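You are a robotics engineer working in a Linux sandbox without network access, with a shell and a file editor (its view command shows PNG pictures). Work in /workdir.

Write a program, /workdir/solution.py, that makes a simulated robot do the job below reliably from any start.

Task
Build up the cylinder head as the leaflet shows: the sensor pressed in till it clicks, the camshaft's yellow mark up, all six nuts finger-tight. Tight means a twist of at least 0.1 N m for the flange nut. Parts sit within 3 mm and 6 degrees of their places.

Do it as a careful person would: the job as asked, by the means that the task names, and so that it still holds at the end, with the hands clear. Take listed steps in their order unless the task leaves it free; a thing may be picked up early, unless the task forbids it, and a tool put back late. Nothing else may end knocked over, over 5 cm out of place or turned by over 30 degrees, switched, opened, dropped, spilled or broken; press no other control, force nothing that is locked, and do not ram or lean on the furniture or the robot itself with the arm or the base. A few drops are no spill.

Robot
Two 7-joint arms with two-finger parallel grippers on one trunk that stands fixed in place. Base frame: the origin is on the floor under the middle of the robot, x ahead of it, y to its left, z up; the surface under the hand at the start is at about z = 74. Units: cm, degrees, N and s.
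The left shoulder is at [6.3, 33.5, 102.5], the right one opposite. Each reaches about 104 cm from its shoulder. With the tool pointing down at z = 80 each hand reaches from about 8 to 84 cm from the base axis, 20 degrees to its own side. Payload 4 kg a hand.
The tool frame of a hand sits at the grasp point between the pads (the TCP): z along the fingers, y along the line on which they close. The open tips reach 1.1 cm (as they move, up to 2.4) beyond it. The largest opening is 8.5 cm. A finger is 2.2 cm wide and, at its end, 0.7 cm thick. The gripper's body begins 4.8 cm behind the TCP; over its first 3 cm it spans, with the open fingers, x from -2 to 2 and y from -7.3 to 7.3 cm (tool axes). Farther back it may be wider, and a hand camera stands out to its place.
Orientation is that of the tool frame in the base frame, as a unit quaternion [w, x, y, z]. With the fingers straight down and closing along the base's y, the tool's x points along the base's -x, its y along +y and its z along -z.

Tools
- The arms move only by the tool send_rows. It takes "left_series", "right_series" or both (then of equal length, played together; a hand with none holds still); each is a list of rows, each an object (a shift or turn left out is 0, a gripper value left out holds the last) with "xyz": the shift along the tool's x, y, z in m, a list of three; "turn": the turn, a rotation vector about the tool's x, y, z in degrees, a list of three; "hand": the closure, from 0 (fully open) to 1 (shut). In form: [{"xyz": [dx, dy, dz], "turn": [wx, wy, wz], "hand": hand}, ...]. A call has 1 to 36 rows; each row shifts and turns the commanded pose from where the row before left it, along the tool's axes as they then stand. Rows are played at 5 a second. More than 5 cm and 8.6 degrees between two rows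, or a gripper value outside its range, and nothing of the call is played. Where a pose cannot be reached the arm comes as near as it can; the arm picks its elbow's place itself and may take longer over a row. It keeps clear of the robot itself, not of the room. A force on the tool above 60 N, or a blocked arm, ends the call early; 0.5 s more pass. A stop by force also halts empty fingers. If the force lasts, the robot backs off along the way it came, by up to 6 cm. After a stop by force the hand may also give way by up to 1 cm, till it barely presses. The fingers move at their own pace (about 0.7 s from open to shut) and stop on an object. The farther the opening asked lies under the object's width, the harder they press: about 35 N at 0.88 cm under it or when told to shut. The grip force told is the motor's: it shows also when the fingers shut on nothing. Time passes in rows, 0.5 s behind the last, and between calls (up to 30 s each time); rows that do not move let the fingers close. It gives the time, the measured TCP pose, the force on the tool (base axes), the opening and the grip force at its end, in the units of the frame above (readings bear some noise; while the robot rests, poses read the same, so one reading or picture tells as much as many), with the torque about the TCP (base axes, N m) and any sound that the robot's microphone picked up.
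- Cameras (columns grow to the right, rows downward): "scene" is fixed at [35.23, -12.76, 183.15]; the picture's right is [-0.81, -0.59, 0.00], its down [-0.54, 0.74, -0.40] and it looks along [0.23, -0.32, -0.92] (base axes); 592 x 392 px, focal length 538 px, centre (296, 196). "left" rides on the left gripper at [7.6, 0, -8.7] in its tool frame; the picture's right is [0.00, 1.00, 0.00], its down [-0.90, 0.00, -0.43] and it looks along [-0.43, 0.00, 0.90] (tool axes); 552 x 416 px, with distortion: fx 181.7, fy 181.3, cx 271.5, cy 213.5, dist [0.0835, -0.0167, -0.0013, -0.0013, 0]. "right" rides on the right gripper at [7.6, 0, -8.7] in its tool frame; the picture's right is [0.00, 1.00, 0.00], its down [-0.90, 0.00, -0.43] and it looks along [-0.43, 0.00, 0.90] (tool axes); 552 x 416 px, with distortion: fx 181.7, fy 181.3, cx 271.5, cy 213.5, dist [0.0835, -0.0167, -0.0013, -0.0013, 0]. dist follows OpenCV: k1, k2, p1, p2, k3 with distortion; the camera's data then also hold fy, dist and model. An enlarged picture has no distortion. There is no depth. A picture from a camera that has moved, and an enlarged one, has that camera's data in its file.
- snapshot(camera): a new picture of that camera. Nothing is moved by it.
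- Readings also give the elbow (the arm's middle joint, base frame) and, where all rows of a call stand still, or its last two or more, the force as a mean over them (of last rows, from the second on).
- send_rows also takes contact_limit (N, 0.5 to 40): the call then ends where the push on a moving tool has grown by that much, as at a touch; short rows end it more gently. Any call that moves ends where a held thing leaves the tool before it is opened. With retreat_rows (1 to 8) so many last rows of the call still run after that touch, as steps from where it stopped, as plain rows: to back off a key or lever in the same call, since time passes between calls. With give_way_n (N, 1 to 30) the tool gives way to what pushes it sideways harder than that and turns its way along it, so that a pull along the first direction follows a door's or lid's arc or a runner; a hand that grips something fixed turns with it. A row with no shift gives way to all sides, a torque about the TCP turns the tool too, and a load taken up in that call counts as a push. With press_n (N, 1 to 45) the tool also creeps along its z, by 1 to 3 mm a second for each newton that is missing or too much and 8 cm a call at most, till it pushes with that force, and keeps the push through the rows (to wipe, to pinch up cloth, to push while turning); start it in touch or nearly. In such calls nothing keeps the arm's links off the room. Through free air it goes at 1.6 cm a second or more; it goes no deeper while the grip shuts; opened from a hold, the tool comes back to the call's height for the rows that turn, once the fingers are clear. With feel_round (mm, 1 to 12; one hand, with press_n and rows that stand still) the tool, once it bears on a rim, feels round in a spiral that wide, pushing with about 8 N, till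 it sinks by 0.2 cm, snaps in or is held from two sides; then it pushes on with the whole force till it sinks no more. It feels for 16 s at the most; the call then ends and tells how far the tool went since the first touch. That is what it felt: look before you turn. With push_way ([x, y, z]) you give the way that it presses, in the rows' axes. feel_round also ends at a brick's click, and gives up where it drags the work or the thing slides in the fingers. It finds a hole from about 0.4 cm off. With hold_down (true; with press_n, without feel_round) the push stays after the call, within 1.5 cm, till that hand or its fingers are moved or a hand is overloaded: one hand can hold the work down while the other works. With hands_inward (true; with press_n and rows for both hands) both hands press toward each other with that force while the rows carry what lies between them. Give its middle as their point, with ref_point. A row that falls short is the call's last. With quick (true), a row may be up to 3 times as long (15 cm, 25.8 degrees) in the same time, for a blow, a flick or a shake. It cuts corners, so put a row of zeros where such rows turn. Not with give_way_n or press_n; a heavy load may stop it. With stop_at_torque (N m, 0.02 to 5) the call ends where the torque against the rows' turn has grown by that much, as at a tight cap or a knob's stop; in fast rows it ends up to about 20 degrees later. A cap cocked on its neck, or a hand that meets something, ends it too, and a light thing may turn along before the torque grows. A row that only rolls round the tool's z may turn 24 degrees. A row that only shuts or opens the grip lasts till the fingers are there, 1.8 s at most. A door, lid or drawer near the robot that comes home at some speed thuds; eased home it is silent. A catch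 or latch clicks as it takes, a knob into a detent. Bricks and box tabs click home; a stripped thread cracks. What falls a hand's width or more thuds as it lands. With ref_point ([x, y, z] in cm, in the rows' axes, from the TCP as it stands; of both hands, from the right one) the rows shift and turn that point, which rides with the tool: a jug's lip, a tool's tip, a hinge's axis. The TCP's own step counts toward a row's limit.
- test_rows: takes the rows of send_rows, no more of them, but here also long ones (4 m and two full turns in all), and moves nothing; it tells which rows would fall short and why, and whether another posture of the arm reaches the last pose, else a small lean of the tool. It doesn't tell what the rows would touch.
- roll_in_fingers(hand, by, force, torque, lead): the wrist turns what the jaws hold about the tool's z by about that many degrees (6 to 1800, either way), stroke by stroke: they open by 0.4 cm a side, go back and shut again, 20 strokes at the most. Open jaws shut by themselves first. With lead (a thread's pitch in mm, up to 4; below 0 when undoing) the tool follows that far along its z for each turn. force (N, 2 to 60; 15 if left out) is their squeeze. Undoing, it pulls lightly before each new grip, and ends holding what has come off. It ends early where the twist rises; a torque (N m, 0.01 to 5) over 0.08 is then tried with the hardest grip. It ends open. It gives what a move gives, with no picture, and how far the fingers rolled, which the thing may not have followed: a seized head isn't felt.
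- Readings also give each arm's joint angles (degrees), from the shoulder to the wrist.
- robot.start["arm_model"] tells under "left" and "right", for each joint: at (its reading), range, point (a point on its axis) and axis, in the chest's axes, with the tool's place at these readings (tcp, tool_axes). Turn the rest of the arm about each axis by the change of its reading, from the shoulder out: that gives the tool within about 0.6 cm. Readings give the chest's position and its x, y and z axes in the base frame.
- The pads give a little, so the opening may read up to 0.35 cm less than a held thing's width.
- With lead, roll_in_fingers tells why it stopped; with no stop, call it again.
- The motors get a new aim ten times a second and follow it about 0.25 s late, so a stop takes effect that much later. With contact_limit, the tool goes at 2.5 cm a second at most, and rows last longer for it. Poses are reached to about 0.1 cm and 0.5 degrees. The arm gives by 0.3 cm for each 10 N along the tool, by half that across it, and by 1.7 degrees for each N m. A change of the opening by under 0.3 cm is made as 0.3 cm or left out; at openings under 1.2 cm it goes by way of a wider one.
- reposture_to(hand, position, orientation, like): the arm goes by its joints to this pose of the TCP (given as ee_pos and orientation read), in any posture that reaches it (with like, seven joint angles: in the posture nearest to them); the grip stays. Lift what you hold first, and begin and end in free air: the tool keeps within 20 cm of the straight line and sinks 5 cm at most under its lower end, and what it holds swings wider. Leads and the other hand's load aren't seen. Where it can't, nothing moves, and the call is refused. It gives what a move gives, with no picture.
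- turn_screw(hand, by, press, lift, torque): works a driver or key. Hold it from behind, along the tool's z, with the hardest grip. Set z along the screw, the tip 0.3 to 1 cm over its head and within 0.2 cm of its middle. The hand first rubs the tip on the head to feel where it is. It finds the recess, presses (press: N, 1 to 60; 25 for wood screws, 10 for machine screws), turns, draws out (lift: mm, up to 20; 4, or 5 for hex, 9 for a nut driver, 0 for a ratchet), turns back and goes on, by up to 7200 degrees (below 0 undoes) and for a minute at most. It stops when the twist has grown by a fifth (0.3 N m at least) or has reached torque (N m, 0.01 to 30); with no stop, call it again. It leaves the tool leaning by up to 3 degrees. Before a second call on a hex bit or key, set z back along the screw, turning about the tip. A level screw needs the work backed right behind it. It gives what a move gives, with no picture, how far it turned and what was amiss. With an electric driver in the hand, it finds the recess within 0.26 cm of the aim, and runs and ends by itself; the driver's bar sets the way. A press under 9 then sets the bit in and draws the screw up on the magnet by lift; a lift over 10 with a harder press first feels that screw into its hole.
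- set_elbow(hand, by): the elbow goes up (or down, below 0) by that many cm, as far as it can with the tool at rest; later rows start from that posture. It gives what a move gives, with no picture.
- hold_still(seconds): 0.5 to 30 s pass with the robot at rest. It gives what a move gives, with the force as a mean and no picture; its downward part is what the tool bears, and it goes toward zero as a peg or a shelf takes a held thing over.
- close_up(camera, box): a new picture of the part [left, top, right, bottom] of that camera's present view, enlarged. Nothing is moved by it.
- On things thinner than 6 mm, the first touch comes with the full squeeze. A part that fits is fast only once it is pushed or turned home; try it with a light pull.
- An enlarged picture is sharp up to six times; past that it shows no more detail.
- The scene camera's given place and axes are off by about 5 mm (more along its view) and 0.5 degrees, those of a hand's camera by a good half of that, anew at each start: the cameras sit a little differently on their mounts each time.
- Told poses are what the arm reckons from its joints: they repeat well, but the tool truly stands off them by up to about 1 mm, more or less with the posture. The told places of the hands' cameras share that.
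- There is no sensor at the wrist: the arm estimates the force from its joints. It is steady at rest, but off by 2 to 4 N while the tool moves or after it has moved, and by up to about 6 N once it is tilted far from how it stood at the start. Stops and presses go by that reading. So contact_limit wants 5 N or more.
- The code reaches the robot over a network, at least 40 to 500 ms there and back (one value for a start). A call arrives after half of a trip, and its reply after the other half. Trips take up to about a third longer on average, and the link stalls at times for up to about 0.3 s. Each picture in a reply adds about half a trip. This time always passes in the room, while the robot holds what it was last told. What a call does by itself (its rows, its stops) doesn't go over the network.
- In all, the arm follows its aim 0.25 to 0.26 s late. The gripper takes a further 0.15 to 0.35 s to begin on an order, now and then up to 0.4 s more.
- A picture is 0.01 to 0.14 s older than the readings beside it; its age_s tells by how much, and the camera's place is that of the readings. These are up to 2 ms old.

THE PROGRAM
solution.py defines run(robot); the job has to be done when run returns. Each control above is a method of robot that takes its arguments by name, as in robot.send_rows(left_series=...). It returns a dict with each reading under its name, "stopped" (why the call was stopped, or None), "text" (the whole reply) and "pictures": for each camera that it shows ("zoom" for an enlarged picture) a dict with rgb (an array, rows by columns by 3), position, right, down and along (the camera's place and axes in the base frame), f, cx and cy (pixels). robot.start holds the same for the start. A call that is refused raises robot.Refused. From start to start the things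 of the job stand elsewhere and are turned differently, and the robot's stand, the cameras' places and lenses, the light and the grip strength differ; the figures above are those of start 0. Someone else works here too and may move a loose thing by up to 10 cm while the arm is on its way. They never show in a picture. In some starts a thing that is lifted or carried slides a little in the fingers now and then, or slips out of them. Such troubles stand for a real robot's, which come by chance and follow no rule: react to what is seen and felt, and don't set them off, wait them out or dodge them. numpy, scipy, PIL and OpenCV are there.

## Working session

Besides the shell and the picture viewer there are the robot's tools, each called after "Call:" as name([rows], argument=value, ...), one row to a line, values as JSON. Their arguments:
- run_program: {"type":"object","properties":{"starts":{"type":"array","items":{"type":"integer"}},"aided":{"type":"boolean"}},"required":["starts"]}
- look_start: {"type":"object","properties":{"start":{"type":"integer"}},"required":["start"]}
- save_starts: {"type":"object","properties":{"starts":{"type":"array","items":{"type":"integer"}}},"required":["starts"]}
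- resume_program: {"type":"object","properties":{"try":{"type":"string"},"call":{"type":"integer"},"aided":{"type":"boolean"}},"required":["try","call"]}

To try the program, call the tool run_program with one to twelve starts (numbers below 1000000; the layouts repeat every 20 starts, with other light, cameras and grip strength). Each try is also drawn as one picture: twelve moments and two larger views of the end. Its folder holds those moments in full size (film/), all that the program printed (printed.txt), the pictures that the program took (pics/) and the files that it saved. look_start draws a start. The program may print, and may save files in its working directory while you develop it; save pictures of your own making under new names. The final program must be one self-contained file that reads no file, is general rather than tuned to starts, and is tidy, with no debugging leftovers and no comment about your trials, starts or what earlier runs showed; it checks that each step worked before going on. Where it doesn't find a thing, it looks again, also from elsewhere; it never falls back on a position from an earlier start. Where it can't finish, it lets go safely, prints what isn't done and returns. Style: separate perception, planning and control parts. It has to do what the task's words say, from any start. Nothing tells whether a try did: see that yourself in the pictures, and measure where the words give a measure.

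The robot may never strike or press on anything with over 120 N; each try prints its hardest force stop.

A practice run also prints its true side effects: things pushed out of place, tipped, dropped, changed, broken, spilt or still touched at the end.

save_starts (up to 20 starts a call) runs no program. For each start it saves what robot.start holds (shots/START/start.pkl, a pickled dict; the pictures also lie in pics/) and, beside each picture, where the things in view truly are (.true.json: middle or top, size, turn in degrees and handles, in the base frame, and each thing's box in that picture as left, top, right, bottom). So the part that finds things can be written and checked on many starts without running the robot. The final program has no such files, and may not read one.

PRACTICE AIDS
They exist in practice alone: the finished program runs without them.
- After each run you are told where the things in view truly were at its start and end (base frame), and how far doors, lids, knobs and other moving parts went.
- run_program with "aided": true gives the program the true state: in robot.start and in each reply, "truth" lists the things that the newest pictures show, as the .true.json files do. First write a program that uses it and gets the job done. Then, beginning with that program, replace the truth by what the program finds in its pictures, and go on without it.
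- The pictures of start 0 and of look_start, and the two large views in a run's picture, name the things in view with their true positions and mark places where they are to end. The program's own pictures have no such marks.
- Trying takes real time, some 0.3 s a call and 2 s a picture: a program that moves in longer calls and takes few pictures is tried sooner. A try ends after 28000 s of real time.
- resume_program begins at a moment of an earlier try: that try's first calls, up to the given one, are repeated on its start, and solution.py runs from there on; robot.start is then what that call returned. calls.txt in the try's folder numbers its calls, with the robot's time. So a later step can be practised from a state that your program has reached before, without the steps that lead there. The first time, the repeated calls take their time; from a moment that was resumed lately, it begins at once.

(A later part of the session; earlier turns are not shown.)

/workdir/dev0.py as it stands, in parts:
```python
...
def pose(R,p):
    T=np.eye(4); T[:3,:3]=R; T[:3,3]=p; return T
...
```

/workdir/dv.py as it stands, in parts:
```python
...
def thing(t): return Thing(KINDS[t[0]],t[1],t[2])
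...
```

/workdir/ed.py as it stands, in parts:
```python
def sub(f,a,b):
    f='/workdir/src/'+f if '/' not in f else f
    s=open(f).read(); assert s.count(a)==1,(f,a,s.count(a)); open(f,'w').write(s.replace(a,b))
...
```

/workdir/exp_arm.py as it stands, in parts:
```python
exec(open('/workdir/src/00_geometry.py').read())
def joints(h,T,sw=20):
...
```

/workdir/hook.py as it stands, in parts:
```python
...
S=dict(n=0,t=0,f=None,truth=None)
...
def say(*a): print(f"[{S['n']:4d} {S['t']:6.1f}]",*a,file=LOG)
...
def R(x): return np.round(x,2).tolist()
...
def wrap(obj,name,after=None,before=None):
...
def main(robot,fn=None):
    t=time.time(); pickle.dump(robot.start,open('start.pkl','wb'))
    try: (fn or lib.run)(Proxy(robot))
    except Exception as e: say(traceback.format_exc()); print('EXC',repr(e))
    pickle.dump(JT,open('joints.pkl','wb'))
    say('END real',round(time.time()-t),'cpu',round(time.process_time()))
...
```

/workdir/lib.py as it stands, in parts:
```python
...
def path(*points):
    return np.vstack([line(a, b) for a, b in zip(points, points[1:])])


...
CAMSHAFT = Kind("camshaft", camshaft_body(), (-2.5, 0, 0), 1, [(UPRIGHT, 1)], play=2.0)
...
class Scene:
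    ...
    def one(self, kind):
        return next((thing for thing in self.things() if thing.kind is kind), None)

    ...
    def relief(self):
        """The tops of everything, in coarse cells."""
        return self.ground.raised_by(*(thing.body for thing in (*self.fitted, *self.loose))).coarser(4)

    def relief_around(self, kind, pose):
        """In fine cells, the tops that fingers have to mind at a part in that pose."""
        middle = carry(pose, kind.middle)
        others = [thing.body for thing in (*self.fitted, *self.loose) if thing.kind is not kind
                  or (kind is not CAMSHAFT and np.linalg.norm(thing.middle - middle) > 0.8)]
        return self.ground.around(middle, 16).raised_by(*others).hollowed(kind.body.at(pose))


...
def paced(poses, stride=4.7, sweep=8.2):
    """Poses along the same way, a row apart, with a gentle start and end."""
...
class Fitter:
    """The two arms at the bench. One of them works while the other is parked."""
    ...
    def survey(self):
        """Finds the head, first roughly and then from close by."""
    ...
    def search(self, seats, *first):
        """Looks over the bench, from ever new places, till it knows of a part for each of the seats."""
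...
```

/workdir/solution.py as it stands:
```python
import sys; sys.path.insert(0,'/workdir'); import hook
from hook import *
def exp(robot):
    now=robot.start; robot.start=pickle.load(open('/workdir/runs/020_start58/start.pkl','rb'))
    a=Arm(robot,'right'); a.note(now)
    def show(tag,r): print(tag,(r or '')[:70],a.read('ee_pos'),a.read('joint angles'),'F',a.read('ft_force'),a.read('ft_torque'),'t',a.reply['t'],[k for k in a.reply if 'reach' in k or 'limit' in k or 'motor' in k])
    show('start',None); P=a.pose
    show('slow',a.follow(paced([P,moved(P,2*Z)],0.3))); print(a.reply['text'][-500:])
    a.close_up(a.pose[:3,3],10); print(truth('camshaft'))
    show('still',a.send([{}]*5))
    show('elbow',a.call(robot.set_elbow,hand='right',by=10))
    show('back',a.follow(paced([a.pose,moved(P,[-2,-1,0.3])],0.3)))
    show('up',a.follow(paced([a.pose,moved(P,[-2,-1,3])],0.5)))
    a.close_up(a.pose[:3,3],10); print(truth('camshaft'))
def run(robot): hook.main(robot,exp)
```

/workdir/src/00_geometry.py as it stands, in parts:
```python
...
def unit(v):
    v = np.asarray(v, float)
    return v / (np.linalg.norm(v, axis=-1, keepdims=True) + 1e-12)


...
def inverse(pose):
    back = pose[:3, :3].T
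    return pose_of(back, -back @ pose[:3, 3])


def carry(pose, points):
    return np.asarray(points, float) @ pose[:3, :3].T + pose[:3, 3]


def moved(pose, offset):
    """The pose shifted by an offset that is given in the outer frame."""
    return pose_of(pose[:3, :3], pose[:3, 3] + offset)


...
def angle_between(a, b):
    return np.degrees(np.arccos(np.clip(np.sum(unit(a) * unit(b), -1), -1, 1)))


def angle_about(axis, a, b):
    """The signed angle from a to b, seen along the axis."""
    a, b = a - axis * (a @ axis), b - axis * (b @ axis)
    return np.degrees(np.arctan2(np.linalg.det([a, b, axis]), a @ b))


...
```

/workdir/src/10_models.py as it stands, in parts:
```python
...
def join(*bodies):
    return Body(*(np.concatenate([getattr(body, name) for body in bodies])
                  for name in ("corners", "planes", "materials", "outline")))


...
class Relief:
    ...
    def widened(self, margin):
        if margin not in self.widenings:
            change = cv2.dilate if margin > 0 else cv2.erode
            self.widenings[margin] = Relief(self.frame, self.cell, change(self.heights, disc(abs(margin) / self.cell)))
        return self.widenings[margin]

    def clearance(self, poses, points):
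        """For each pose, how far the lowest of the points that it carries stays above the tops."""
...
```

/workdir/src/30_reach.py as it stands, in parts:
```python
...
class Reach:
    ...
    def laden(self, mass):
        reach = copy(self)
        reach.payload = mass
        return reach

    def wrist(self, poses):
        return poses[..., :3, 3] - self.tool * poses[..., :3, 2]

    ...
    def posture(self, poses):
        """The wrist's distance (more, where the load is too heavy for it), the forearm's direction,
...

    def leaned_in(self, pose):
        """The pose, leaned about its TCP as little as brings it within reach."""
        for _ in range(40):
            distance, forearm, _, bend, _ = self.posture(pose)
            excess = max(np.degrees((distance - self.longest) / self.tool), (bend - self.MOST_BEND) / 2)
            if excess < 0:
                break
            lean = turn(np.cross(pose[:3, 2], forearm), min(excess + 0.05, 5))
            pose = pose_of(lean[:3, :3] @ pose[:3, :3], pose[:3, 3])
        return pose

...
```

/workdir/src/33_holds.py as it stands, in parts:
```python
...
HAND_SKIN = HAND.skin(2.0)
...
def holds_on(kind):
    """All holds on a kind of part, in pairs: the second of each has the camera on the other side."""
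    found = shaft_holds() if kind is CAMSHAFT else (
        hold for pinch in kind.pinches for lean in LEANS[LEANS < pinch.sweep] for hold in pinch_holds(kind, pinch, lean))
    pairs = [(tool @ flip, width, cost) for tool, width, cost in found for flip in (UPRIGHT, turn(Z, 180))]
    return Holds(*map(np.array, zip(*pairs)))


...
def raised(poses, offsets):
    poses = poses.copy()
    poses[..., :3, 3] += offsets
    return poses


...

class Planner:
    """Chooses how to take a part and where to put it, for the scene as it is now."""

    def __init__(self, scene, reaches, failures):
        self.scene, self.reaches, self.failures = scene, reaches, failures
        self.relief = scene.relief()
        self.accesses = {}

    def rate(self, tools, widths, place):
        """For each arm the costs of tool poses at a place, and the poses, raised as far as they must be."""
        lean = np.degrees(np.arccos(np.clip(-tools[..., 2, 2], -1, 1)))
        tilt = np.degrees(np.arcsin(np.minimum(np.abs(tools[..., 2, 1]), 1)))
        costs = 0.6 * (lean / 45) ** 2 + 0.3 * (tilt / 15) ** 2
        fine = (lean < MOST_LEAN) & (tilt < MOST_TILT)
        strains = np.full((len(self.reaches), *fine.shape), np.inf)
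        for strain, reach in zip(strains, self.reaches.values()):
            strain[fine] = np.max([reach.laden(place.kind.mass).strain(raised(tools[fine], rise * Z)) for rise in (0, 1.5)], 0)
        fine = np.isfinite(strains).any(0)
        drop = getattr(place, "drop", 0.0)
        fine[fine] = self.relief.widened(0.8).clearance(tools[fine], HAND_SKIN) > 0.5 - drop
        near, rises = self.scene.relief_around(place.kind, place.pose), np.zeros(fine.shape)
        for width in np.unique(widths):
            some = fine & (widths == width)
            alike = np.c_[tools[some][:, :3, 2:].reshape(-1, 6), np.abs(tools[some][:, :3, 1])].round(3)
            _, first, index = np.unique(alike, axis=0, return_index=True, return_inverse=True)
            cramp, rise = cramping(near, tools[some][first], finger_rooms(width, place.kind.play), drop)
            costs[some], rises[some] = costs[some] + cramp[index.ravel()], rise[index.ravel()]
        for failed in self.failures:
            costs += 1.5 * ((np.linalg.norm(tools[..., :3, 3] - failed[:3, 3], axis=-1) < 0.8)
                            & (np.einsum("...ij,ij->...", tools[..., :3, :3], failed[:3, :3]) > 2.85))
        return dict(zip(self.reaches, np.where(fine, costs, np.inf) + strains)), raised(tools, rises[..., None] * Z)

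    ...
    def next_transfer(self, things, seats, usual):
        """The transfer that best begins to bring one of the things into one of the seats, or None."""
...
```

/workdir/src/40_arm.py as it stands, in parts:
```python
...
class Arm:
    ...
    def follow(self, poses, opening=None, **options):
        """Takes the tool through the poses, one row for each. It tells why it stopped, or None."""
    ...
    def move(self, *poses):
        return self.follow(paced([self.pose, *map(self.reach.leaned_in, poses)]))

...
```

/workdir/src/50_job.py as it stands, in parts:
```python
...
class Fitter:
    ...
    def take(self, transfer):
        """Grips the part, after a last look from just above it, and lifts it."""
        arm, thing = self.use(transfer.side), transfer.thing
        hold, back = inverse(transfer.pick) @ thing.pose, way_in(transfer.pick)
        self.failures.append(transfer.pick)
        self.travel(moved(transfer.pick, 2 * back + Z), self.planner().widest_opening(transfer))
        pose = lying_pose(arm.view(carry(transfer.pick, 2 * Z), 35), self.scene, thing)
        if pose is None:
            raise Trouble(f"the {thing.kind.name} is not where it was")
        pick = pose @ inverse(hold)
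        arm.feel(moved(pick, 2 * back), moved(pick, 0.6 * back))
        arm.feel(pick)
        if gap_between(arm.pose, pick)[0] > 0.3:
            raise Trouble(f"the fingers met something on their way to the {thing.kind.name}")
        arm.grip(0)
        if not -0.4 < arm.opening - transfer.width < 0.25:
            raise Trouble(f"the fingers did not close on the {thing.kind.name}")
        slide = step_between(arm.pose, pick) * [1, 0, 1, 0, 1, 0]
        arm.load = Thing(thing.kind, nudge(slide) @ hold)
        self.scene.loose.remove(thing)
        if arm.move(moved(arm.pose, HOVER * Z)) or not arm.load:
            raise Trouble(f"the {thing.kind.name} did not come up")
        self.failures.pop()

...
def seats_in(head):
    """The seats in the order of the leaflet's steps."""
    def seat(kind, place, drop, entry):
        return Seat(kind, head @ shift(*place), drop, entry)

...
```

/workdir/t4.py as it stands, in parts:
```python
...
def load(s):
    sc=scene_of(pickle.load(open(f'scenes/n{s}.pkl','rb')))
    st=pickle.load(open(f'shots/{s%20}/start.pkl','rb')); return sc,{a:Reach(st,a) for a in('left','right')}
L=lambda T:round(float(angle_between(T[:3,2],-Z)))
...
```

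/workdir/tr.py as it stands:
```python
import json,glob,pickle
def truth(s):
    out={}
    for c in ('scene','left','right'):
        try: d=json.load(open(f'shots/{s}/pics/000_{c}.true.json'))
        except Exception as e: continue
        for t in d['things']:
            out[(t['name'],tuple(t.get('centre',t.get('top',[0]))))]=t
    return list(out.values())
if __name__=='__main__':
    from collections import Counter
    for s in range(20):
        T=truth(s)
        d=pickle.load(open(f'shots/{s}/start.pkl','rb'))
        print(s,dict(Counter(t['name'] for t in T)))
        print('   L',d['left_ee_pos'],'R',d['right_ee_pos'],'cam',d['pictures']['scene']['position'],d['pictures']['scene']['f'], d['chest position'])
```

```bash
cd /workdir && cat hook.py dv.py stub.py ed.py build.sh seg.sh t4.py rp.py
```

```text
"""dev: logging hooks round lib (log.txt, views.pkl in the run folder)"""
import os
os.environ['OMP_NUM_THREADS']=os.environ['OPENBLAS_NUM_THREADS']='1'
import sys,time,pickle,traceback,inspect
import numpy as np, lib
from lib import *
cv2.setNumThreads(1)
np.set_printoptions(suppress=True,linewidth=200)
S=dict(n=0,t=0,f=None,truth=None)
LOG=open('log.txt','w',buffering=1); os.makedirs('views',exist_ok=True)
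def say(*a): print(f"[{S['n']:4d} {S['t']:6.1f}]",*a,file=LOG)
def H(p):
    sc=S['f'] and S['f'].scene
    return (carry(inverse(sc.head.pose),p) if sc else np.asarray(p)).round(2).tolist()
def R(x): return np.round(x,2).tolist()
def lean(T): return round(float(angle_between(T[:3,2],-Z)))
def nm(k): return k.name.split()[-1]
def TH(t): return f"{nm(t.kind)}{H(t.middle)} up{np.round(t.pose[2,:3],2).tolist()} s{t.support:.2f}"
class Proxy:
    def __init__(s,r): s.r=r; s.start=r.start; s.Refused=r.Refused
    def __getattr__(s,name):
        def call(**kw):
            r=getattr(s.r,name)(**kw); S['n']+=1; S['t']=r.get('t',S['t']); S['truth']=r.get('truth')
            ex={k:v for k,v in r.items() if not k.startswith(('left_','right_','chest','left joints','right joints','stopped')) and k not in('text','t','pictures','truth')}
            if name not in('close_up','snapshot'):
                h=kw.get('hand') or ('left' if 'left_series' in kw else 'right'); opt={k:v for k,v in kw.items() if 'series' not in k}
                JT.append((h,r[h+'_ee_pos'],r[h+'_orientation'],r[h+'_joint angles'],r[h+'_elbow'])); ex.pop('stops so far',0); opt.pop('push_way',0)
                if (opt and 'contact_limit' not in opt) or ex or r.get('stopped') or VERB: say('   .',name[:9],h[0],len(kw.get(h+'_series',[])),opt or '',H(r[h+'_ee_pos']),'F',r[h+'_ft_force'],'w',r[h+'_width'],(r.get('stopped') or '')[:60],ex or '')
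            return r
        return call
VERB=False; JT=[]
def wrap(obj,name,after=None,before=None):
    if not hasattr(obj,name): return
    f=getattr(obj,name)
    def g(*a,**k):
        if before: before(*a,**k)
        try: r=f(*a,**k)
        except Trouble as e:
            if not getattr(e,'said',0): say('TROUBLE',name,e); e.said=1
            raise
        if after: after(r,*a,**k)
        return r
    setattr(obj,name,g)
def things(L): return [(t.kind.name,t.pose.copy(),t.support) for t in L]
def keep(v,a,*_,**__):
    sc=S['f'].scene; fr=[x.function for x in inspect.stack()[2:9] if x.function!='g']
    pickle.dump(dict(n=S['n'],png=cv2.imencode('.png',v.rgb)[1],tag=fr,side=a.side,pose=a.pose,mount=a.mount,w=a.opening,f=v.focal,c=v.centre+.5,load=a.load and things([a.load])[0],truth=S['truth'],
        scene=sc and dict(head=sc.head.pose,fixtures=things(sc.fixtures),loose=things(sc.loose),fitted=things(sc.fitted),bench=sc.bench,clutter=[c.corners for c in sc.clutter])),open(f"views/{S['n']:04d}.pkl",'wb'))
wrap(Arm,'view',keep)
wrap(Fitter,'__init__',lambda r,f,*a:S.update(f=f))
def surveyed(r,f):
    from collections import Counter
    say('SURVEY',R(f.scene.head.pose[:3,3]),round(heading(f.scene.head.pose[:3,0]),2),dict(Counter(nm(t.kind) for t in f.scene.things())),'clutter',[H(c.points.mean(0)) for c in f.scene.clutter],'cal',[a.mount is not a.told_mount for a in f.arms.values()],'cpu',round(time.process_time()))
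    sc=f.scene; pickle.dump(dict(head=sc.head.pose,fixtures=things(sc.fixtures),loose=things(sc.loose),fitted=[],bench=sc.bench,clutter=[c.corners for c in sc.clutter]),open('scene.pkl','wb'))
wrap(Fitter,'take',lambda r,f,t:say('  held w',R(f.arm.opening),'F',f.arm.read('ft_force'),'M',f.arm.read('ft_torque')),
     lambda f,t:say('TAKE',t.side[0],TH(t.thing),'cost',R(t.cost),'w',t.width,'lean',lean(t.pick),lean(t.goal@inverse(t.thing.pose)@t.pick),'hold',R((inverse(t.pick)@t.thing.pose)[:3,3]),'->',H(t.goal[:3,3])))
def tr_near(p,kind):
    L=[t for t in S['truth'] or [] if t['name']==kind.name and 'centre' in t]
    return min(L,key=lambda t:np.linalg.norm(t['centre']-p)) if L else None
def held(r,v,tool,load):
    t,slid=r; b=t.kind.body.points; c=carry(t.pose,(b.min(0)+b.max(0))/2); T=tr_near(carry(tool,c),t.kind); ex=''
    if T is not None:
        d=carry(inverse(tool),T['centre'])-c
        if np.linalg.norm(d)<3: ex=f"true-fit {R(d)} tilt {T['tilt']}"
    say('  inhand',"SLID" if slid else '','s',R(t.support),R(np.r_[t.middle-load.middle,step_between(np.eye(4),t.pose@inverse(load.pose))[3:]]),ex)
wrap(lib,'held_pose',held)
wrap(lib,'lying_pose',lambda r,v,sc,t:say('  lying',None if r is None else R(np.r_[sc.head.pose[:3,:3].T@(carry(r,t.kind.middle)-t.middle),step_between(t.pose,r)[3:]]),'s',R(S['fit'].support),S['fit'].samples))
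wrap(lib,'fit_edges',lambda r,*a,**k:S.update(fit=r))
wrap(lib,'head_near',lambda r,v,sc,p,*a:say('  head s',R(r.support),r.samples,R(step_between(moved(sc.head.pose,p-sc.head.pose[:3,3]),r.pose@inverse(sc.head.pose)@moved(sc.head.pose,p-sc.head.pose[:3,3])))))
wrap(lib,'seated_pose',lambda r,v,sc,t,*a:say('  seated s',R(r.support),R(np.r_[sc.head.pose[:3,:3].T@(r.middle-t.middle),step_between(t.pose,r.pose)[3:]])))
wrap(Fitter,'lower',lambda r,f,p,g:say('  lower',r,f.arm.load and R(np.r_[f.scene.head.pose[:3,:3].T@((f.arm.pose@f.arm.load.pose)[:3,3]-g[:3,3])])))
wrap(Fitter,'put',lambda r,f,p,g,s:say('  PUT',nm(r.kind),'seat' if r in s else 'stop',H(r.pose[:3,3])))
wrap(Fitter,'sweep',lambda r,f,p:say('  swept',H(p)[:2],len(r[1])))
def searched(r,f,seats,*a):
    if not a: surveyed(r,f)
    else: say('  searched',len(r),'lacks',f.scene.lacks(seats),[TH(t) for t in f.scene.loose if np.linalg.norm((t.middle-a[0])[:2])<10])
wrap(Fitter,'search',searched)
wrap(Scene,'observe',lambda r,sc,v,k,t=None:t and say('  looked',TH(t),'=>',[TH(x) for x in sc.loose if np.linalg.norm(x.middle-t.middle)<3]))
wrap(Fitter,'shove',lambda r,f,s:say('  shoved',TH(s.thing)),lambda f,s:say('SHOVE',s.side[0],TH(s.thing),'from',H(s.start[:3,3]),'lean',lean(s.start),R(f.scene.head.pose[:3,:3].T@s.push)))
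for n in('travel','choose','survey','build','press','screw_down','secure','inspect','look_at','come_down_on','place_for_load'): wrap(Fitter,n)
wrap(Fitter,'back_off',lambda r,f:say('  backed off',H(f.arm.pose[:3,3]),'load',bool(f.arm.load)))
def main(robot,fn=None):
    t=time.time(); pickle.dump(robot.start,open('start.pkl','wb'))
    try: (fn or lib.run)(Proxy(robot))
    except Exception as e: say(traceback.format_exc()); print('EXC',repr(e))
    pickle.dump(JT,open('joints.pkl','wb'))
    say('END real',round(time.time()-t),'cpu',round(time.process_time()))
def resumed(robot,run,n):
    """a Fitter with the state that the run had at its last view before call n"""
    import dv,os,types
    L=[e for e in dv.views(run) if e['n']<=n+1]; d=dv.rundir(run)
    st=pickle.load(open(d+'/start.pkl' if os.path.exists(d+'/start.pkl') else f"/workdir/shots/{int(d.split('start')[-1])}/start.pkl",'rb'))
    now=robot.start; robot.start=st; f=Fitter(robot); S['n']=n
    for side,a in f.arms.items():
        a.note(now); m=[e['mount'] for e in L if e['side']==side]
        if m: a.mount=m[-1]
    e=L[-1]; f.arm=f.arms[e['side']]; f.scene=dv.scene_of(e['scene']); f.arm.load=e['load'] and dv.thing(e['load'])
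    return f
def truth(name,near=None):
    L=[t for t in S['truth'] or [] if name in t['name']]
    return [{k:t[k] for k in('centre','yaw','tilt','foot_top_z')} for t in L if near is None or np.linalg.norm(np.subtract(t['centre'],near))<4]
"""dev helpers on top of lib"""
import json,glob,pickle,time,sys
from lib import *
from PIL import Image
from mont import mont
def pic(f):
    c=json.load(open(f[:-4]+'.json')); c['rgb']=np.array(Image.open(f).convert('RGB')); return c
def told(c):
    U,_,V=np.linalg.svd(np.array([c['right'],c['down'],c['along']]).T); return pose_of(U@V,c['position'])
def vw(run,n,e=np.zeros(6),screen=None):
    c=pic(glob.glob(f'/workdir/runs/{run}*/pics/{n:03d}_*.png')[0]); return View(c,told(c)@nudge(e),screen)
eR=np.array([-0.015,-0.072,-0.407,-0.026,0.172,0.167])
H3=moved(turn(Z,-89.95),[65.99,1.565,74.0])
def over(v,bodies,s=1,screens=(),gamma=.7,r=.7):
    im=cv2.resize((255*(v.rgb/255.)**gamma).astype(np.uint8),None,fx=s,fy=s,interpolation=cv2.INTER_CUBIC)
    for b in bodies:
        sh=visible_outline(v,b,(v.screen,*screens))
        if not sh.any(): continue
        _,px,n=outline_in(v,b.outline[sh]); d=v.edge_distance(*px.T,n)
        for u,k in zip(px,d): cv2.circle(im,tuple((((u+.5)*s-.5)*16).astype(int)),int(16*r),(0,255,0) if k<=1.5 else (255,0,255),-1,cv2.LINE_AA,4)
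    return im
def crop(im,c,r): 
    c=np.int32(c); return np.pad(im,((r,r),(r,r),(0,0)))[c[1]:c[1]+2*r,c[0]:c[0]+2*r]
LOGS={3:'014_start3',**{s:f'015_start{s}' for s in (20,36,26,32,37,38,27)}}
def logof(s): return pickle.load(open(f'/workdir/runs/{LOGS[s]}/log.pkl','rb'))
def lv(e,mount=None,screen=True):
    m=e['mount'] if mount is None else mount
    return View(dict(rgb=e['rgb'],f=e['f'],cx=e['c'][0],cy=e['c'][1]),e['pose']@m,join(fingers(e['w']),PALM).at(e['pose']) if screen else None)

def pe(e): return dict(rgb=e['rgb'],f=e['f'],cx=e['c'][0],cy=e['c'][1])
KINDS={k.name:k for k in (*SMALL_KINDS,CAMSHAFT,HEAD,LEAFLET,*WOODEN_KINDS)}
def rundir(r): return sorted(glob.glob(f'/workdir/runs/{r}'))[0]
def views(r,lo=0,hi=9999):
    import os
    if os.path.isdir(rundir(r)+'/views'): return [dict(pickle.load(open(f,'rb')),dir=rundir(r)) for f in sorted(glob.glob(rundir(r)+'/views/*.pkl')) if lo<=int(f[-8:-4])<=hi]
    f=open(rundir(r)+'/views.pkl','rb'); out=[]
    try:
        while 1: e=pickle.load(f); e['dir']=rundir(r); out.append(e)
    except EOFError: return out
from functools import lru_cache
@lru_cache
def picmap(d):
    ns=[int(l.split()[0]) for l in open(d+'/calls.txt') if 'close_up' in l or 'snapshot' in l]
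    fs=sorted([f for f in glob.glob(d+'/pics/*.png') if '/000_' not in f],key=lambda f:int(f.split('/')[-1].split('_')[0]))
    return dict(zip(ns,fs))
def V(e):
    e=dict(e)
    e['rgb']=cv2.imdecode(e['png'],1) if 'png' in e else np.array(Image.open(picmap(e['dir'])[e['n']]).convert('RGB'))
    return lv(e)
def thing(t): return Thing(KINDS[t[0]],t[1],t[2])
def scene_of(d):
    sc=Scene(Thing(HEAD,d['head'])); sc.fixtures+=[thing(t) for t in d['fixtures'][1:]]; sc.loose=[thing(t) for t in d['loose']]; sc.fitted=[thing(t) for t in d['fitted']]
    sc.bench=d['bench']; sc.clutter=[prism('dark',c[0,:4,:2],74,98) for c in d['clutter']]; sc.lay_ground(); return sc
import sys; sys.path.insert(0,'/workdir'); import hook
def run(robot): hook.main(robot)
def sub(f,a,b):
    f='/workdir/src/'+f if '/' not in f else f
    s=open(f).read(); assert s.count(a)==1,(f,a,s.count(a)); open(f,'w').write(s.replace(a,b))
def cut(f,a,b,new):
    f='/workdir/src/'+f if '/' not in f else f
    s=open(f).read(); i=s.index(a); j=s.index(b,i+1) if b else len(s); open(f,'w').write(s[:i]+new+s[j:])
#!/bin/bash
cd /workdir && cat src/*.py > lib.py && python3 -c "import lib" && [ "$1" = sol ] && cp lib.py solution.py
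exit 0
#!/bin/bash
# seg.sh run from to [cols]
awk -v a=$2 -v b=$3 '{n=substr($0,2,4)+0; if(n>=a&&n<=b)print}' runs/$1/log.txt | cut -c1-${4:-200} | head -${5:-60}
from dv import *
from tr import truth
np.set_printoptions(suppress=True,precision=2,linewidth=200)
def load(s):
    sc=scene_of(pickle.load(open(f'scenes/n{s}.pkl','rb')))
    st=pickle.load(open(f'shots/{s%20}/start.pkl','rb')); return sc,{a:Reach(st,a) for a in('left','right')}
L=lambda T:round(float(angle_between(T[:3,2],-Z)))
def play(s,sc,R,show=4.5):
    side='left'; t0=time.time(); n=0
    for seats in seats_in(sc.head.pose):
        for _ in range(len(seats)+5):
            if not seats: break
            t=time.time(); P=Planner(sc,R,[]); TH=[th for th in sc.loose if th.kind is seats[0].kind]
            o=TH and P.next_transfer(TH,seats,side); n+=1
            if not o:
                print(s,'NONE' if TH else 'missing',seats[0].kind.name,[(carry(inverse(sc.head.pose),x.middle).round(1),x.pose[2,:3].round(1)) for x in TH]); break
            side=o.side; st=not any(o.seat is x for x in seats)
            if o.cost>show: print(s,f'{o.thing.kind.name[-8:]:8}',carry(inverse(sc.head.pose),o.thing.middle).round().astype(int).tolist(),L(o.thing.pose@turn(X,180)),side[0],round(o.cost,1),o.width,L(o.pick),L(o.goal@inverse(o.thing.pose)@o.pick),f'{time.time()-t:.0f}s','stop' if st else '')
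            if st: o.thing.pose=o.seat.pose; continue
            sc.loose.remove(o.thing); sc.fitted.append(Thing(o.thing.kind,o.seat.pose)); seats[:]=[x for x in seats if x is not o.seat]
if __name__=='__main__':
    for s in ([0,1,2,6,7,8,9,10,11,12,13,14,15,16,17,18,19][int(sys.argv[1][1:])::2] if sys.argv[1][0]=='h' else map(int,sys.argv[1:])): play(s,*load(s),show=6)
"""offline replay of recorded surveys"""
from dv import *
from tr import truth
from collections import Counter
np.set_printoptions(suppress=True,precision=2,linewidth=200)
B=pickle.load(open('bund.pkl','rb')); F=pickle.load(open('fing.pkl','rb'))[1]
NEW={s:f'019_start{s}' for s in (1,2,8,9,11,13,14,15,19)}; NEW.update({0:'016_start0',10:'016_start10'})
ALL=[20,36,26,32,37,38,27,*NEW]
def data(s):
    if s in B:
        L=logof(s); p=[e for e in L if e['tag']=='scene'][0]; c=lambda e:lv(e,e['mount']@nudge(F[s,e['side']]))
        sc=Scene(Thing(HEAD,B[s][0])); d=pickle.load(open(f'scenes/{s%20}.pkl','rb'))
        W,T=[c(e) for e in L if e['tag']=='wide'],[c(e) for e in L if e['tag']=='tile']
    else:
        L=views(NEW[s]); L=L[:[e['tag'][0] for e in L].index('look_at')]; d=pickle.load(open(f'scenes/{s}.pkl','rb')); sc=Scene(Thing(HEAD,d['head']))
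        W,T=[V(e) for e in L if e['tag'][0]=='sweep' and e['f']<330],[V(e) for e in L if e['tag'][0]=='sweep' and e['f']>=330]
    sc.bench=d['bench']; sc.fixtures+=[thing(t) for t in d['fixtures'] if t[0]=='leaflet']; sc.lay_ground()
    return sc,W,T
def survey(s):
    sc,W,T=data(s)
    for v in W: sc.observe(v,WOODEN_KINDS); sc.lay_ground(); sc.observe(v,(CAMSHAFT,))
    for v in T: sc.observe(v,SMALL_KINDS)
    return sc,W,T
NEED={'head':1,'leaflet':1,'tray':1,'block':1,'rest':1,'camshaft':1,'cap':3,'nut':6,'adjuster':4,'follower':4,'sensor':1}
def HH(sc,p): return carry(inverse(sc.head.pose),p).round(1).tolist()
def report(s,sc):
    C=Counter(t.kind.name.split()[-1] for t in sc.things()); out=[f'{k}{C[k]-n:+d}' for k,n in NEED.items() if C[k]!=n]
    ce=lambda x: carry(x.pose,(-1.14,.14,-.04) if x.kind is CAMSHAFT else (x.kind.body.points.min(0)+x.kind.body.points.max(0))/2)
    for t in truth(s%20):
        if t['name'] not in [q.name for q in (*SMALL_KINDS,CAMSHAFT)]: continue
        c=np.array(t['centre']); m=min([x for x in sc.loose if x.kind.name==t['name']],key=lambda x:np.linalg.norm(ce(x)-c),default=None)
        d=ce(m)-c if m else np.full(3,99)
        if np.abs(d).max()>1: out.append(f"MISS {t['name'][-6:]}{HH(sc,c)} tilt{t['tilt']}")
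        elif np.abs(d).max()>.3 or (m.kind is not CAMSHAFT and abs(angle_between(m.pose[:3,2],Z)-t['tilt'])>8): out.append(f"off {t['name'][-6:]}{HH(sc,c)}{d.round(2)} tilt{t['tilt']}/{angle_between(m.pose[:3,2],Z):.0f} s{m.support:.2f}")
    out+=[f"low {t.kind.name[-6:]}{HH(sc,t.middle)}{t.support:.2f}" for t in sc.things() if t.support<.58]+[f'nut tilt {HH(sc,t.middle)}' for t in sc.loose if t.kind is NUT and t.pose[2,2]<.9]
    print(s,' | '.join(out),flush=True)
def things(L): return [(t.kind.name,t.pose.copy(),t.support) for t in L]
if __name__=='__main__':
    for s in (ALL[int(sys.argv[1][1:])::2] if sys.argv[1][0]=='h' else map(int,sys.argv[1:])):
        sc=survey(s)[0]; report(s,sc)
        pickle.dump(dict(head=sc.head.pose,fixtures=things(sc.fixtures),loose=things(sc.loose),fitted=[],bench=sc.bench,clutter=[]),open(f'scenes/n{s%20}.pkl','wb'))
```

```bash
cd /workdir && export OMP_NUM_THREADS=1 OPENBLAS_NUM_THREADS=1 && python3 - <<'E'
from ed import *
sub('00_geometry.py',"from collections import Counter\n","from collections import Counter\nfrom copy import copy\n")
sub('./hook.py',"wrap(lib,'seated_pose'","wrap(Arm,'correct',lambda r,a,v,e:say('  offset',a.side[0],R(S['f'].scene.head.pose[:3,:3].T@a.offset)))\nwrap(lib,'seated_pose'")
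E
./build.sh; cp stub.py solution.py; ls scenes; (timeout 550 python3 t4.py 7 12 > /tmp/o1 2>&1 & timeout 550 python3 t4.py 18 16 > /tmp/o2 2>&1; wait); head -30 /tmp/o1 /tmp/o2
```

```text
0.pkl
1.pkl
10.pkl
11.pkl
12.pkl
13.pkl
14.pkl
15.pkl
16.pkl
17.pkl
18.pkl
19.pkl
2.pkl
5.pkl
6.pkl
7.pkl
8.pkl
9.pkl
n0.pkl
n1.pkl
n10.pkl
n11.pkl
n12.pkl
n13.pkl
n14.pkl
n15.pkl
n16.pkl
n17.pkl
n18.pkl
n19.pkl
n2.pkl
n6.pkl
n7.pkl
n8.pkl
n9.pkl
==> /tmp/o1 <==
7 missing roller follower []
7 sensor   [-26, -14, 1] 90 l 6.3 1.9 15 15 6s stop
12 follower [-16, -9, 1] 90 r 8.4 5.9 30 60 4s stop
12 sensor   [-16, -1, 2] 90 l 6.7 1.9 49 45 1s 
12 NONE camshaft [(array([-7.5, 15.2,  2.3]), array([-0.1, -0.2,  1. ]))]

==> /tmp/o2 <==
18 missing lash adjuster []
18 sensor   [-42, -5, 1] 90 l 6.8 1.9 30 60 1s stop
18 NONE camshaft [(array([ 1.6, 16.8,  2.3]), array([-0.1, -0.2,  1. ]))]
16 adjuster [-4, -7, 2] 0 l 7.7 0.9 7 8 1s 
16 sensor   [-12, -14, 1] 90 l 6.6 5.2 22 0 7s stop
```

```bash
cd /workdir && export OMP_NUM_THREADS=1 OPENBLAS_NUM_THREADS=1 && cat > c1.py <<'E'
from t4 import *
for s in map(int,sys.argv[1:]):
    sc,R=load(s); th=sc.one(CAMSHAFT); print('layout',s,'head',sc.head.pose[:3,3],'cam',th.pose[:3,3],'axis(head)',sc.head.pose[:3,:3].T@th.pose[:3,0], 'roll',angle_about(X,Z,th.pose[2,:3]))
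    h=holds_on(CAMSHAFT); tools=th.pose@h.tools
    for side,r in R.items():
        lean=angle_between(tools[:,:3,2],-Z); ok=lean<85
        d0=r.posture(tools)[0]; rl=r.laden(.7); d1,_,dip,bend,tw=rl.posture(tools)
        hd=np.linalg.norm((tools[:,:3,3]-r.shoulder)[:,:2],axis=1)
        mom=342+3.2*(d1-r.longest)
        for x in (-5.25,5.25):
            sel=ok&(np.abs(h.tools[:,0,3]-x)<.3)&(np.abs(tw)<148)
            out=[]
            for lo in range(0,85,15):
                q=np.flatnonzero(sel&(lean>=lo)&(lean<lo+15))
                if len(q): i=q[d1[q].argmin()]; out.append(f'{lean[i]:.0f}:{np.linalg.norm(r.wrist(tools[i])-r.shoulder):.0f}/{mom[i]:.0f}')
            print(' ',side[0],x,'hd',hd[sel].mean().round(),' '.join(out),'longest',round(r.longest,1))
E
python3 c1.py 7 12 18; grep -n "TAKE.*camshaft" runs/020_start58/log.txt runs/020_start52/log.txt | cut -c1-220 | head; grep -n -A8 "TAKE.*camshaft" runs/020_start58/log.txt | cut -c1-200 | head -24
```

```text
layout 7 head [49.18 44.21 74.  ] cam [43.08 35.09 76.07] axis(head) [-0.99  0.11 -0.08] roll 19.73554178584447
  l -5.25 hd 40.0 14:33/214 28:28/197 43:25/188 50:25/188 65:27/195 80:32/211 longest 73.0
  l 5.25 hd 34.0 14:27/194 28:20/172 43:16/161 50:15/165 65:19/169 80:26/190 longest 73.0
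  r -5.25 hd 76.0 12:70/344 27:62/323 42:56/308 57:51/300 72:50/298 80:50/298 longest 73.0
  r 5.25 hd 80.0 12:74/366 27:67/345 42:61/331 57:57/322 72:56/319 80:56/319 longest 73.0
layout 12 head [65.97  1.46 74.  ] cam [81.34  6.53 76.09] axis(head) [ 1.    0.06 -0.08] roll 10.64586917443543
  l -5.25 hd 78.0 12:72/357 27:65/334 42:58/319 57:54/310 72:52/307 79:52/307 longest 73.0
  l 5.25 hd 82.0 12:77/375 27:70/356 42:64/341 57:59/332 72:58/328 79:58/327 longest 73.0
  r -5.25 hd 87.0 14:80/389 28:73/374 42:67/359 57:63/350 72:62/347 80:63/347 longest 73.0
  r 5.25 hd 83.0 14:76/374 28:68/353 42:62/338 57:58/329 72:57/327 80:57/327 longest 73.0
layout 18 head [65.97 -3.54 74.  ] cam [82.87 -2.79 76.08] axis(head) [-1.    0.02 -0.08] roll 11.87689776412276
  l -5.25 hd 87.0 14:80/388 28:72/372 42:67/357 57:63/348 72:62/345 80:62/345 longest 73.0
  l 5.25 hd 83.0 14:75/373 28:68/352 42:62/336 57:57/328 72:56/325 80:57/325 longest 73.0
  r -5.25 hd 81.0 12:75/369 27:67/347 42:61/331 57:56/321 72:55/318 79:55/317 longest 73.0
  r 5.25 hd 85.0 12:79/385 27:72/369 42:66/352 57:62/343 72:60/338 79:61/338 longest 73.0
runs/020_start58/log.txt:130:[ 218  428.3] TAKE r camshaft[1.82, 16.88, 2.19] up[-0.08, -0.2, 0.98] s0.76 cost 6.25 w 1.9 lean 20 8 hold [-5.25, -0.0, 1.24] -> [22.81, 0.04, 4.1]
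runs/020_start58/log.txt:155:[ 249  513.2] TAKE r camshaft[22.81, 2.71, 4.0] up[0.0, 0.29, 0.96] s0.68 cost 2.04 w 1.9 lean 17 0 hold [-5.25, -0.0, 1.24] -> [0.0, -0.0, 11.3]
runs/020_start52/log.txt:147:[ 240  549.1] TAKE l camshaft[-7.59, 15.31, 2.31] up[-0.08, -0.2, 0.98] s0.77 cost 6.55 w 1.9 lean 19 15 hold [5.25, 0.0, 1.64] -> [-0.0, -0.0, 11.3]
runs/020_start52/log.txt:156:[ 254  589.2] TAKE l camshaft[-2.51, 0.03, 11.28] up[-0.0, -0.27, 0.96] s0.76 cost 1.85 w 1.9 lean 8 8 hold [5.25, -0.0, 1.24] -> [-0.0, 0.0, 11.3]
130:[ 218  428.3] TAKE r camshaft[1.82, 16.88, 2.19] up[-0.08, -0.2, 0.98] s0.76 cost 6.25 w 1.9 lean 20 8 hold [-5.25, -0.0, 1.24] -> [22.81, 0.04, 4.1]
131-[ 220  439.0]   lying [-0.03, -0.04, 0.0, -0.01, -0.0, 0.09] s 0.76 390
132-[ 224  448.2]    . send_rows r 3  [4.9, 15.39, 3.94] F [-0.4, -0.2, -4.9] w 1.85 stopped in row 3 (right hand): the arm was blocked; the comm 
133-[ 224  448.2] TROUBLE take the camshaft did not come up
134-[ 226  452.2]    . send_rows r 3  [5.47, 14.48, 4.24] F [-0.6, 1.9, -5.8] w 1.85 stopped in row 3 (right hand): the arm was blocked; the comm 
135-[ 226  452.2]   backed off [5.47, 14.48, 4.24] load True
136-[ 227  460.4]    . send_rows r 25  [7.12, 11.71, 6.28] F [16.5, 4.4, 2.7] w 1.85 stopped in row 9 (right hand): the arm was blocked (hand on  
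137-[ 227  460.4] TROUBLE travel stopped in row 9 (right hand): the arm was blocked (hand on something outside); the commanded pose is now the measured one
138-[ 229  465.5]   backed off [7.25, 11.61, 9.93] load True
--
155:[ 249  513.2] TAKE r camshaft[22.81, 2.71, 4.0] up[0.0, 0.29, 0.96] s0.68 cost 2.04 w 1.9 lean 17 0 hold [-5.25, -0.0, 1.24] -> [0.0, -0.0, 11.3]
156-[ 251  519.8]   lying [0.01, -0.11, 0.0, 0.0, -0.01, -0.07] s 0.87 385
157-[ 255  528.4]   held w 1.89 F [-1.9, 0.0, -7.0] M [0.08, -0.57, 0.24]
158-[ 257  534.9]   inhand  s 0.8 [0.01, 0.01, 0.01, 0.53, 0.36, -0.06] true-fit [0.05, 0.04, 0.0] tilt 1
159-[ 257  534.9]   head s 0.8 361 [0.09, -0.04, 0.0, -0.0, 0.0, 0.02]
160-[ 259  543.0]   lower True [0.05, 0.04, -0.02]
161-[ 261  547.3]   PUT camshaft seat [0.0, 0.0, 11.3]
162-[ 263  550.5]   head s 0.85 1418 [0.03, -0.03, -0.01, -0.0, -0.0, 0.01]
163-[ 263  550.5]   seated s 0.71 [-0.01, 0.04, -0.12, -0.17, 0.02, -0.02]
```

```bash
cd /workdir && export OMP_NUM_THREADS=1 OPENBLAS_NUM_THREADS=1 && python3 - <<'E'
from ed import *
sub('30_reach.py','''    def leaned_in(self, pose):''','''    def drag(self, poses):
        """The level shift towards the shoulder that brings each pose within reach."""
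        excess = np.maximum(self.posture(poses)[0] - self.longest + 1, 0)
        return excess[..., None] * unit((self.shoulder - poses[..., :3, 3]) * [1, 1, 0])

    def leaned_in(self, pose):''')
sub('33_holds.py','''        for strain, reach in zip(strains, self.reaches.values()):
            strain[fine] = np.max([reach.laden(place.kind.mass).strain(raised(tools[fine], rise * Z)) for rise in (0, 1.5)], 0)
        fine = np.isfinite(strains).any(0)
        drop = getattr(place, "drop", 0.0)
        fine[fine] = self.relief.widened(0.8).clearance(tools[fine], HAND_SKIN) > 0.5 - drop
        near, rises = self.scene.relief_around(place.kind, place.pose), np.zeros(fine.shape)
''','''        near, rises = self.scene.relief_around(place.kind, place.pose), np.zeros(fine.shape)
        for strain, reach in zip(strains, self.reaches.values()):
            strain[fine] = strain_at(reach, tools[fine], place, near)
        fine = np.isfinite(strains).any(0)
        drop = getattr(place, "drop", 0.0)
        fine[fine] = self.relief.widened(0.8).clearance(tools[fine], HAND_SKIN) > 0.5 - drop
''')
sub('33_holds.py','''class Planner:''','''def strain_at(reach, tools, place, relief):
    """How awkward the poses are for the arm. A part that is too heavy where it lies may be dragged nearer."""
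    laden = reach.laden(place.kind.mass)
    if not place.kind.mass or isinstance(place, Seat):
        return np.maximum(laden.strain(tools), laden.strain(raised(tools, 1.5 * Z)))
    drags, poses = laden.drag(tools), np.broadcast_to(place.pose, tools.shape)
    gaps = np.min([relief.clearance(raised(poses, part * drags), place.kind.skin) for part in (0.4, 0.8, 1.2)], 0)
    strain = np.maximum(reach.strain(tools), laden.strain(raised(tools, drags))) + 0.4 * np.linalg.norm(drags, axis=1)
    return np.where((gaps > -0.3) | ~drags.any(1), strain, np.inf)


class Planner:''')
sub('50_job.py','''        self.scene.loose.remove(thing)
        if arm.move(''','''        self.scene.loose.remove(thing)
        if thing.kind.mass:
            arm.follow(paced([arm.pose, moved(arm.pose, arm.reach.drag(arm.pose) + 0.3 * Z)], 0.6))
        if arm.move(''')
E
./build.sh; cat > c2.py <<'E'
from t4 import *
for s in map(int,sys.argv[1:]):
    sc,R=load(s); seats=seats_in(sc.head.pose)[3]; th=sc.one(CAMSHAFT)
    for _ in range(4):
        t=time.time(); o=Planner(sc,R,[]).next_transfer([th],seats,'left')
        if not o: print(s,'NONE'); break
        print(s,o.side,round(o.cost,1),L(o.pick),L(o.goal@inverse(th.pose)@o.pick),'drag',R[o.side].laden(.7).drag(o.pick),carry(inverse(sc.head.pose),o.goal[:3,3]),f'{time.time()-t:.0f}s')
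        if o.seat in seats: break
        th.pose=o.seat.pose
E
python3 c2.py 7 12 18 0 1 2 6 8 9 10 11 13 14 15 16 17 19 2>&1 | head -40
```

```text
7 left 3.8 13 8 drag [-0.  0.  0.] [-0.   0.  11.3] 0s
12 left 5.0 20 30 drag [-2.28  0.65  0.  ] [-0.   0.  11.3] 0s
18 right 9.9 27 2 drag [-2.67 -0.88  0.  ] [22.84  0.13  4.1 ] 4s
18 right 2.6 15 0 drag [-0. -0.  0.] [-0.  -0.  11.3] 0s
0 right 1.9 0 0 drag [-0.  0.  0.] [ 0.   0.  11.3] 0s
1 right 2.0 0 0 drag [-0. -0.  0.] [-0.   0.  11.3] 0s
2 right 3.4 1 0 drag [-0. -0.  0.] [-0.   0.  11.3] 0s
6 right 2.9 16 15 drag [-0. -0.  0.] [-0.   0.  11.3] 0s
8 right 1.9 0 0 drag [-0.  0.  0.] [ 0.   0.  11.3] 0s
9 right 1.9 0 0 drag [-0.  0.  0.] [ 0.   0.  11.3] 0s
10 right 1.9 0 0 drag [-0.  0.  0.] [ 0.   0.  11.3] 0s
Traceback (most recent call last):
  File "/workdir/c2.py", line 5, in <module>
    t=time.time(); o=Planner(sc,R,[]).next_transfer([th],seats,'left')
                     ~~~~~~~~~~~~~~~~~~~~~~~~~~~~~~^^^^^^^^^^^^^^^^^^^
  File "/workdir/lib.py", line 1678, in next_transfer
    best = min((self.transfer(thing, seat, usual) for thing in things for seat in seats), key=lambda way: way.cost)
  File "/workdir/lib.py", line 1678, in <genexpr>
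    best = min((self.transfer(thing, seat, usual) for thing in things for seat in seats), key=lambda way: way.cost)
                ~~~~~~~~~~~~~^^^^^^^^^^^^^^^^^^^^
  File "/workdir/lib.py", line 1625, in transfer
    holds, options = holds_on(thing.kind), []
                              ^^^^^^^^^^
AttributeError: 'NoneType' object has no attribute 'kind'
```

```bash
cd /workdir && cat > survey_only.py <<'E'
import sys; sys.path.insert(0,'/workdir'); import hook
from lib import *
def job(robot):
    f=Fitter(robot); f.survey(); steps=seats_in(f.scene.head.pose)
    f.search([s for st in steps for s in st])
def run(robot): hook.main(robot,job)
E
cp survey_only.py solution.py
```

```text
(no output)
```

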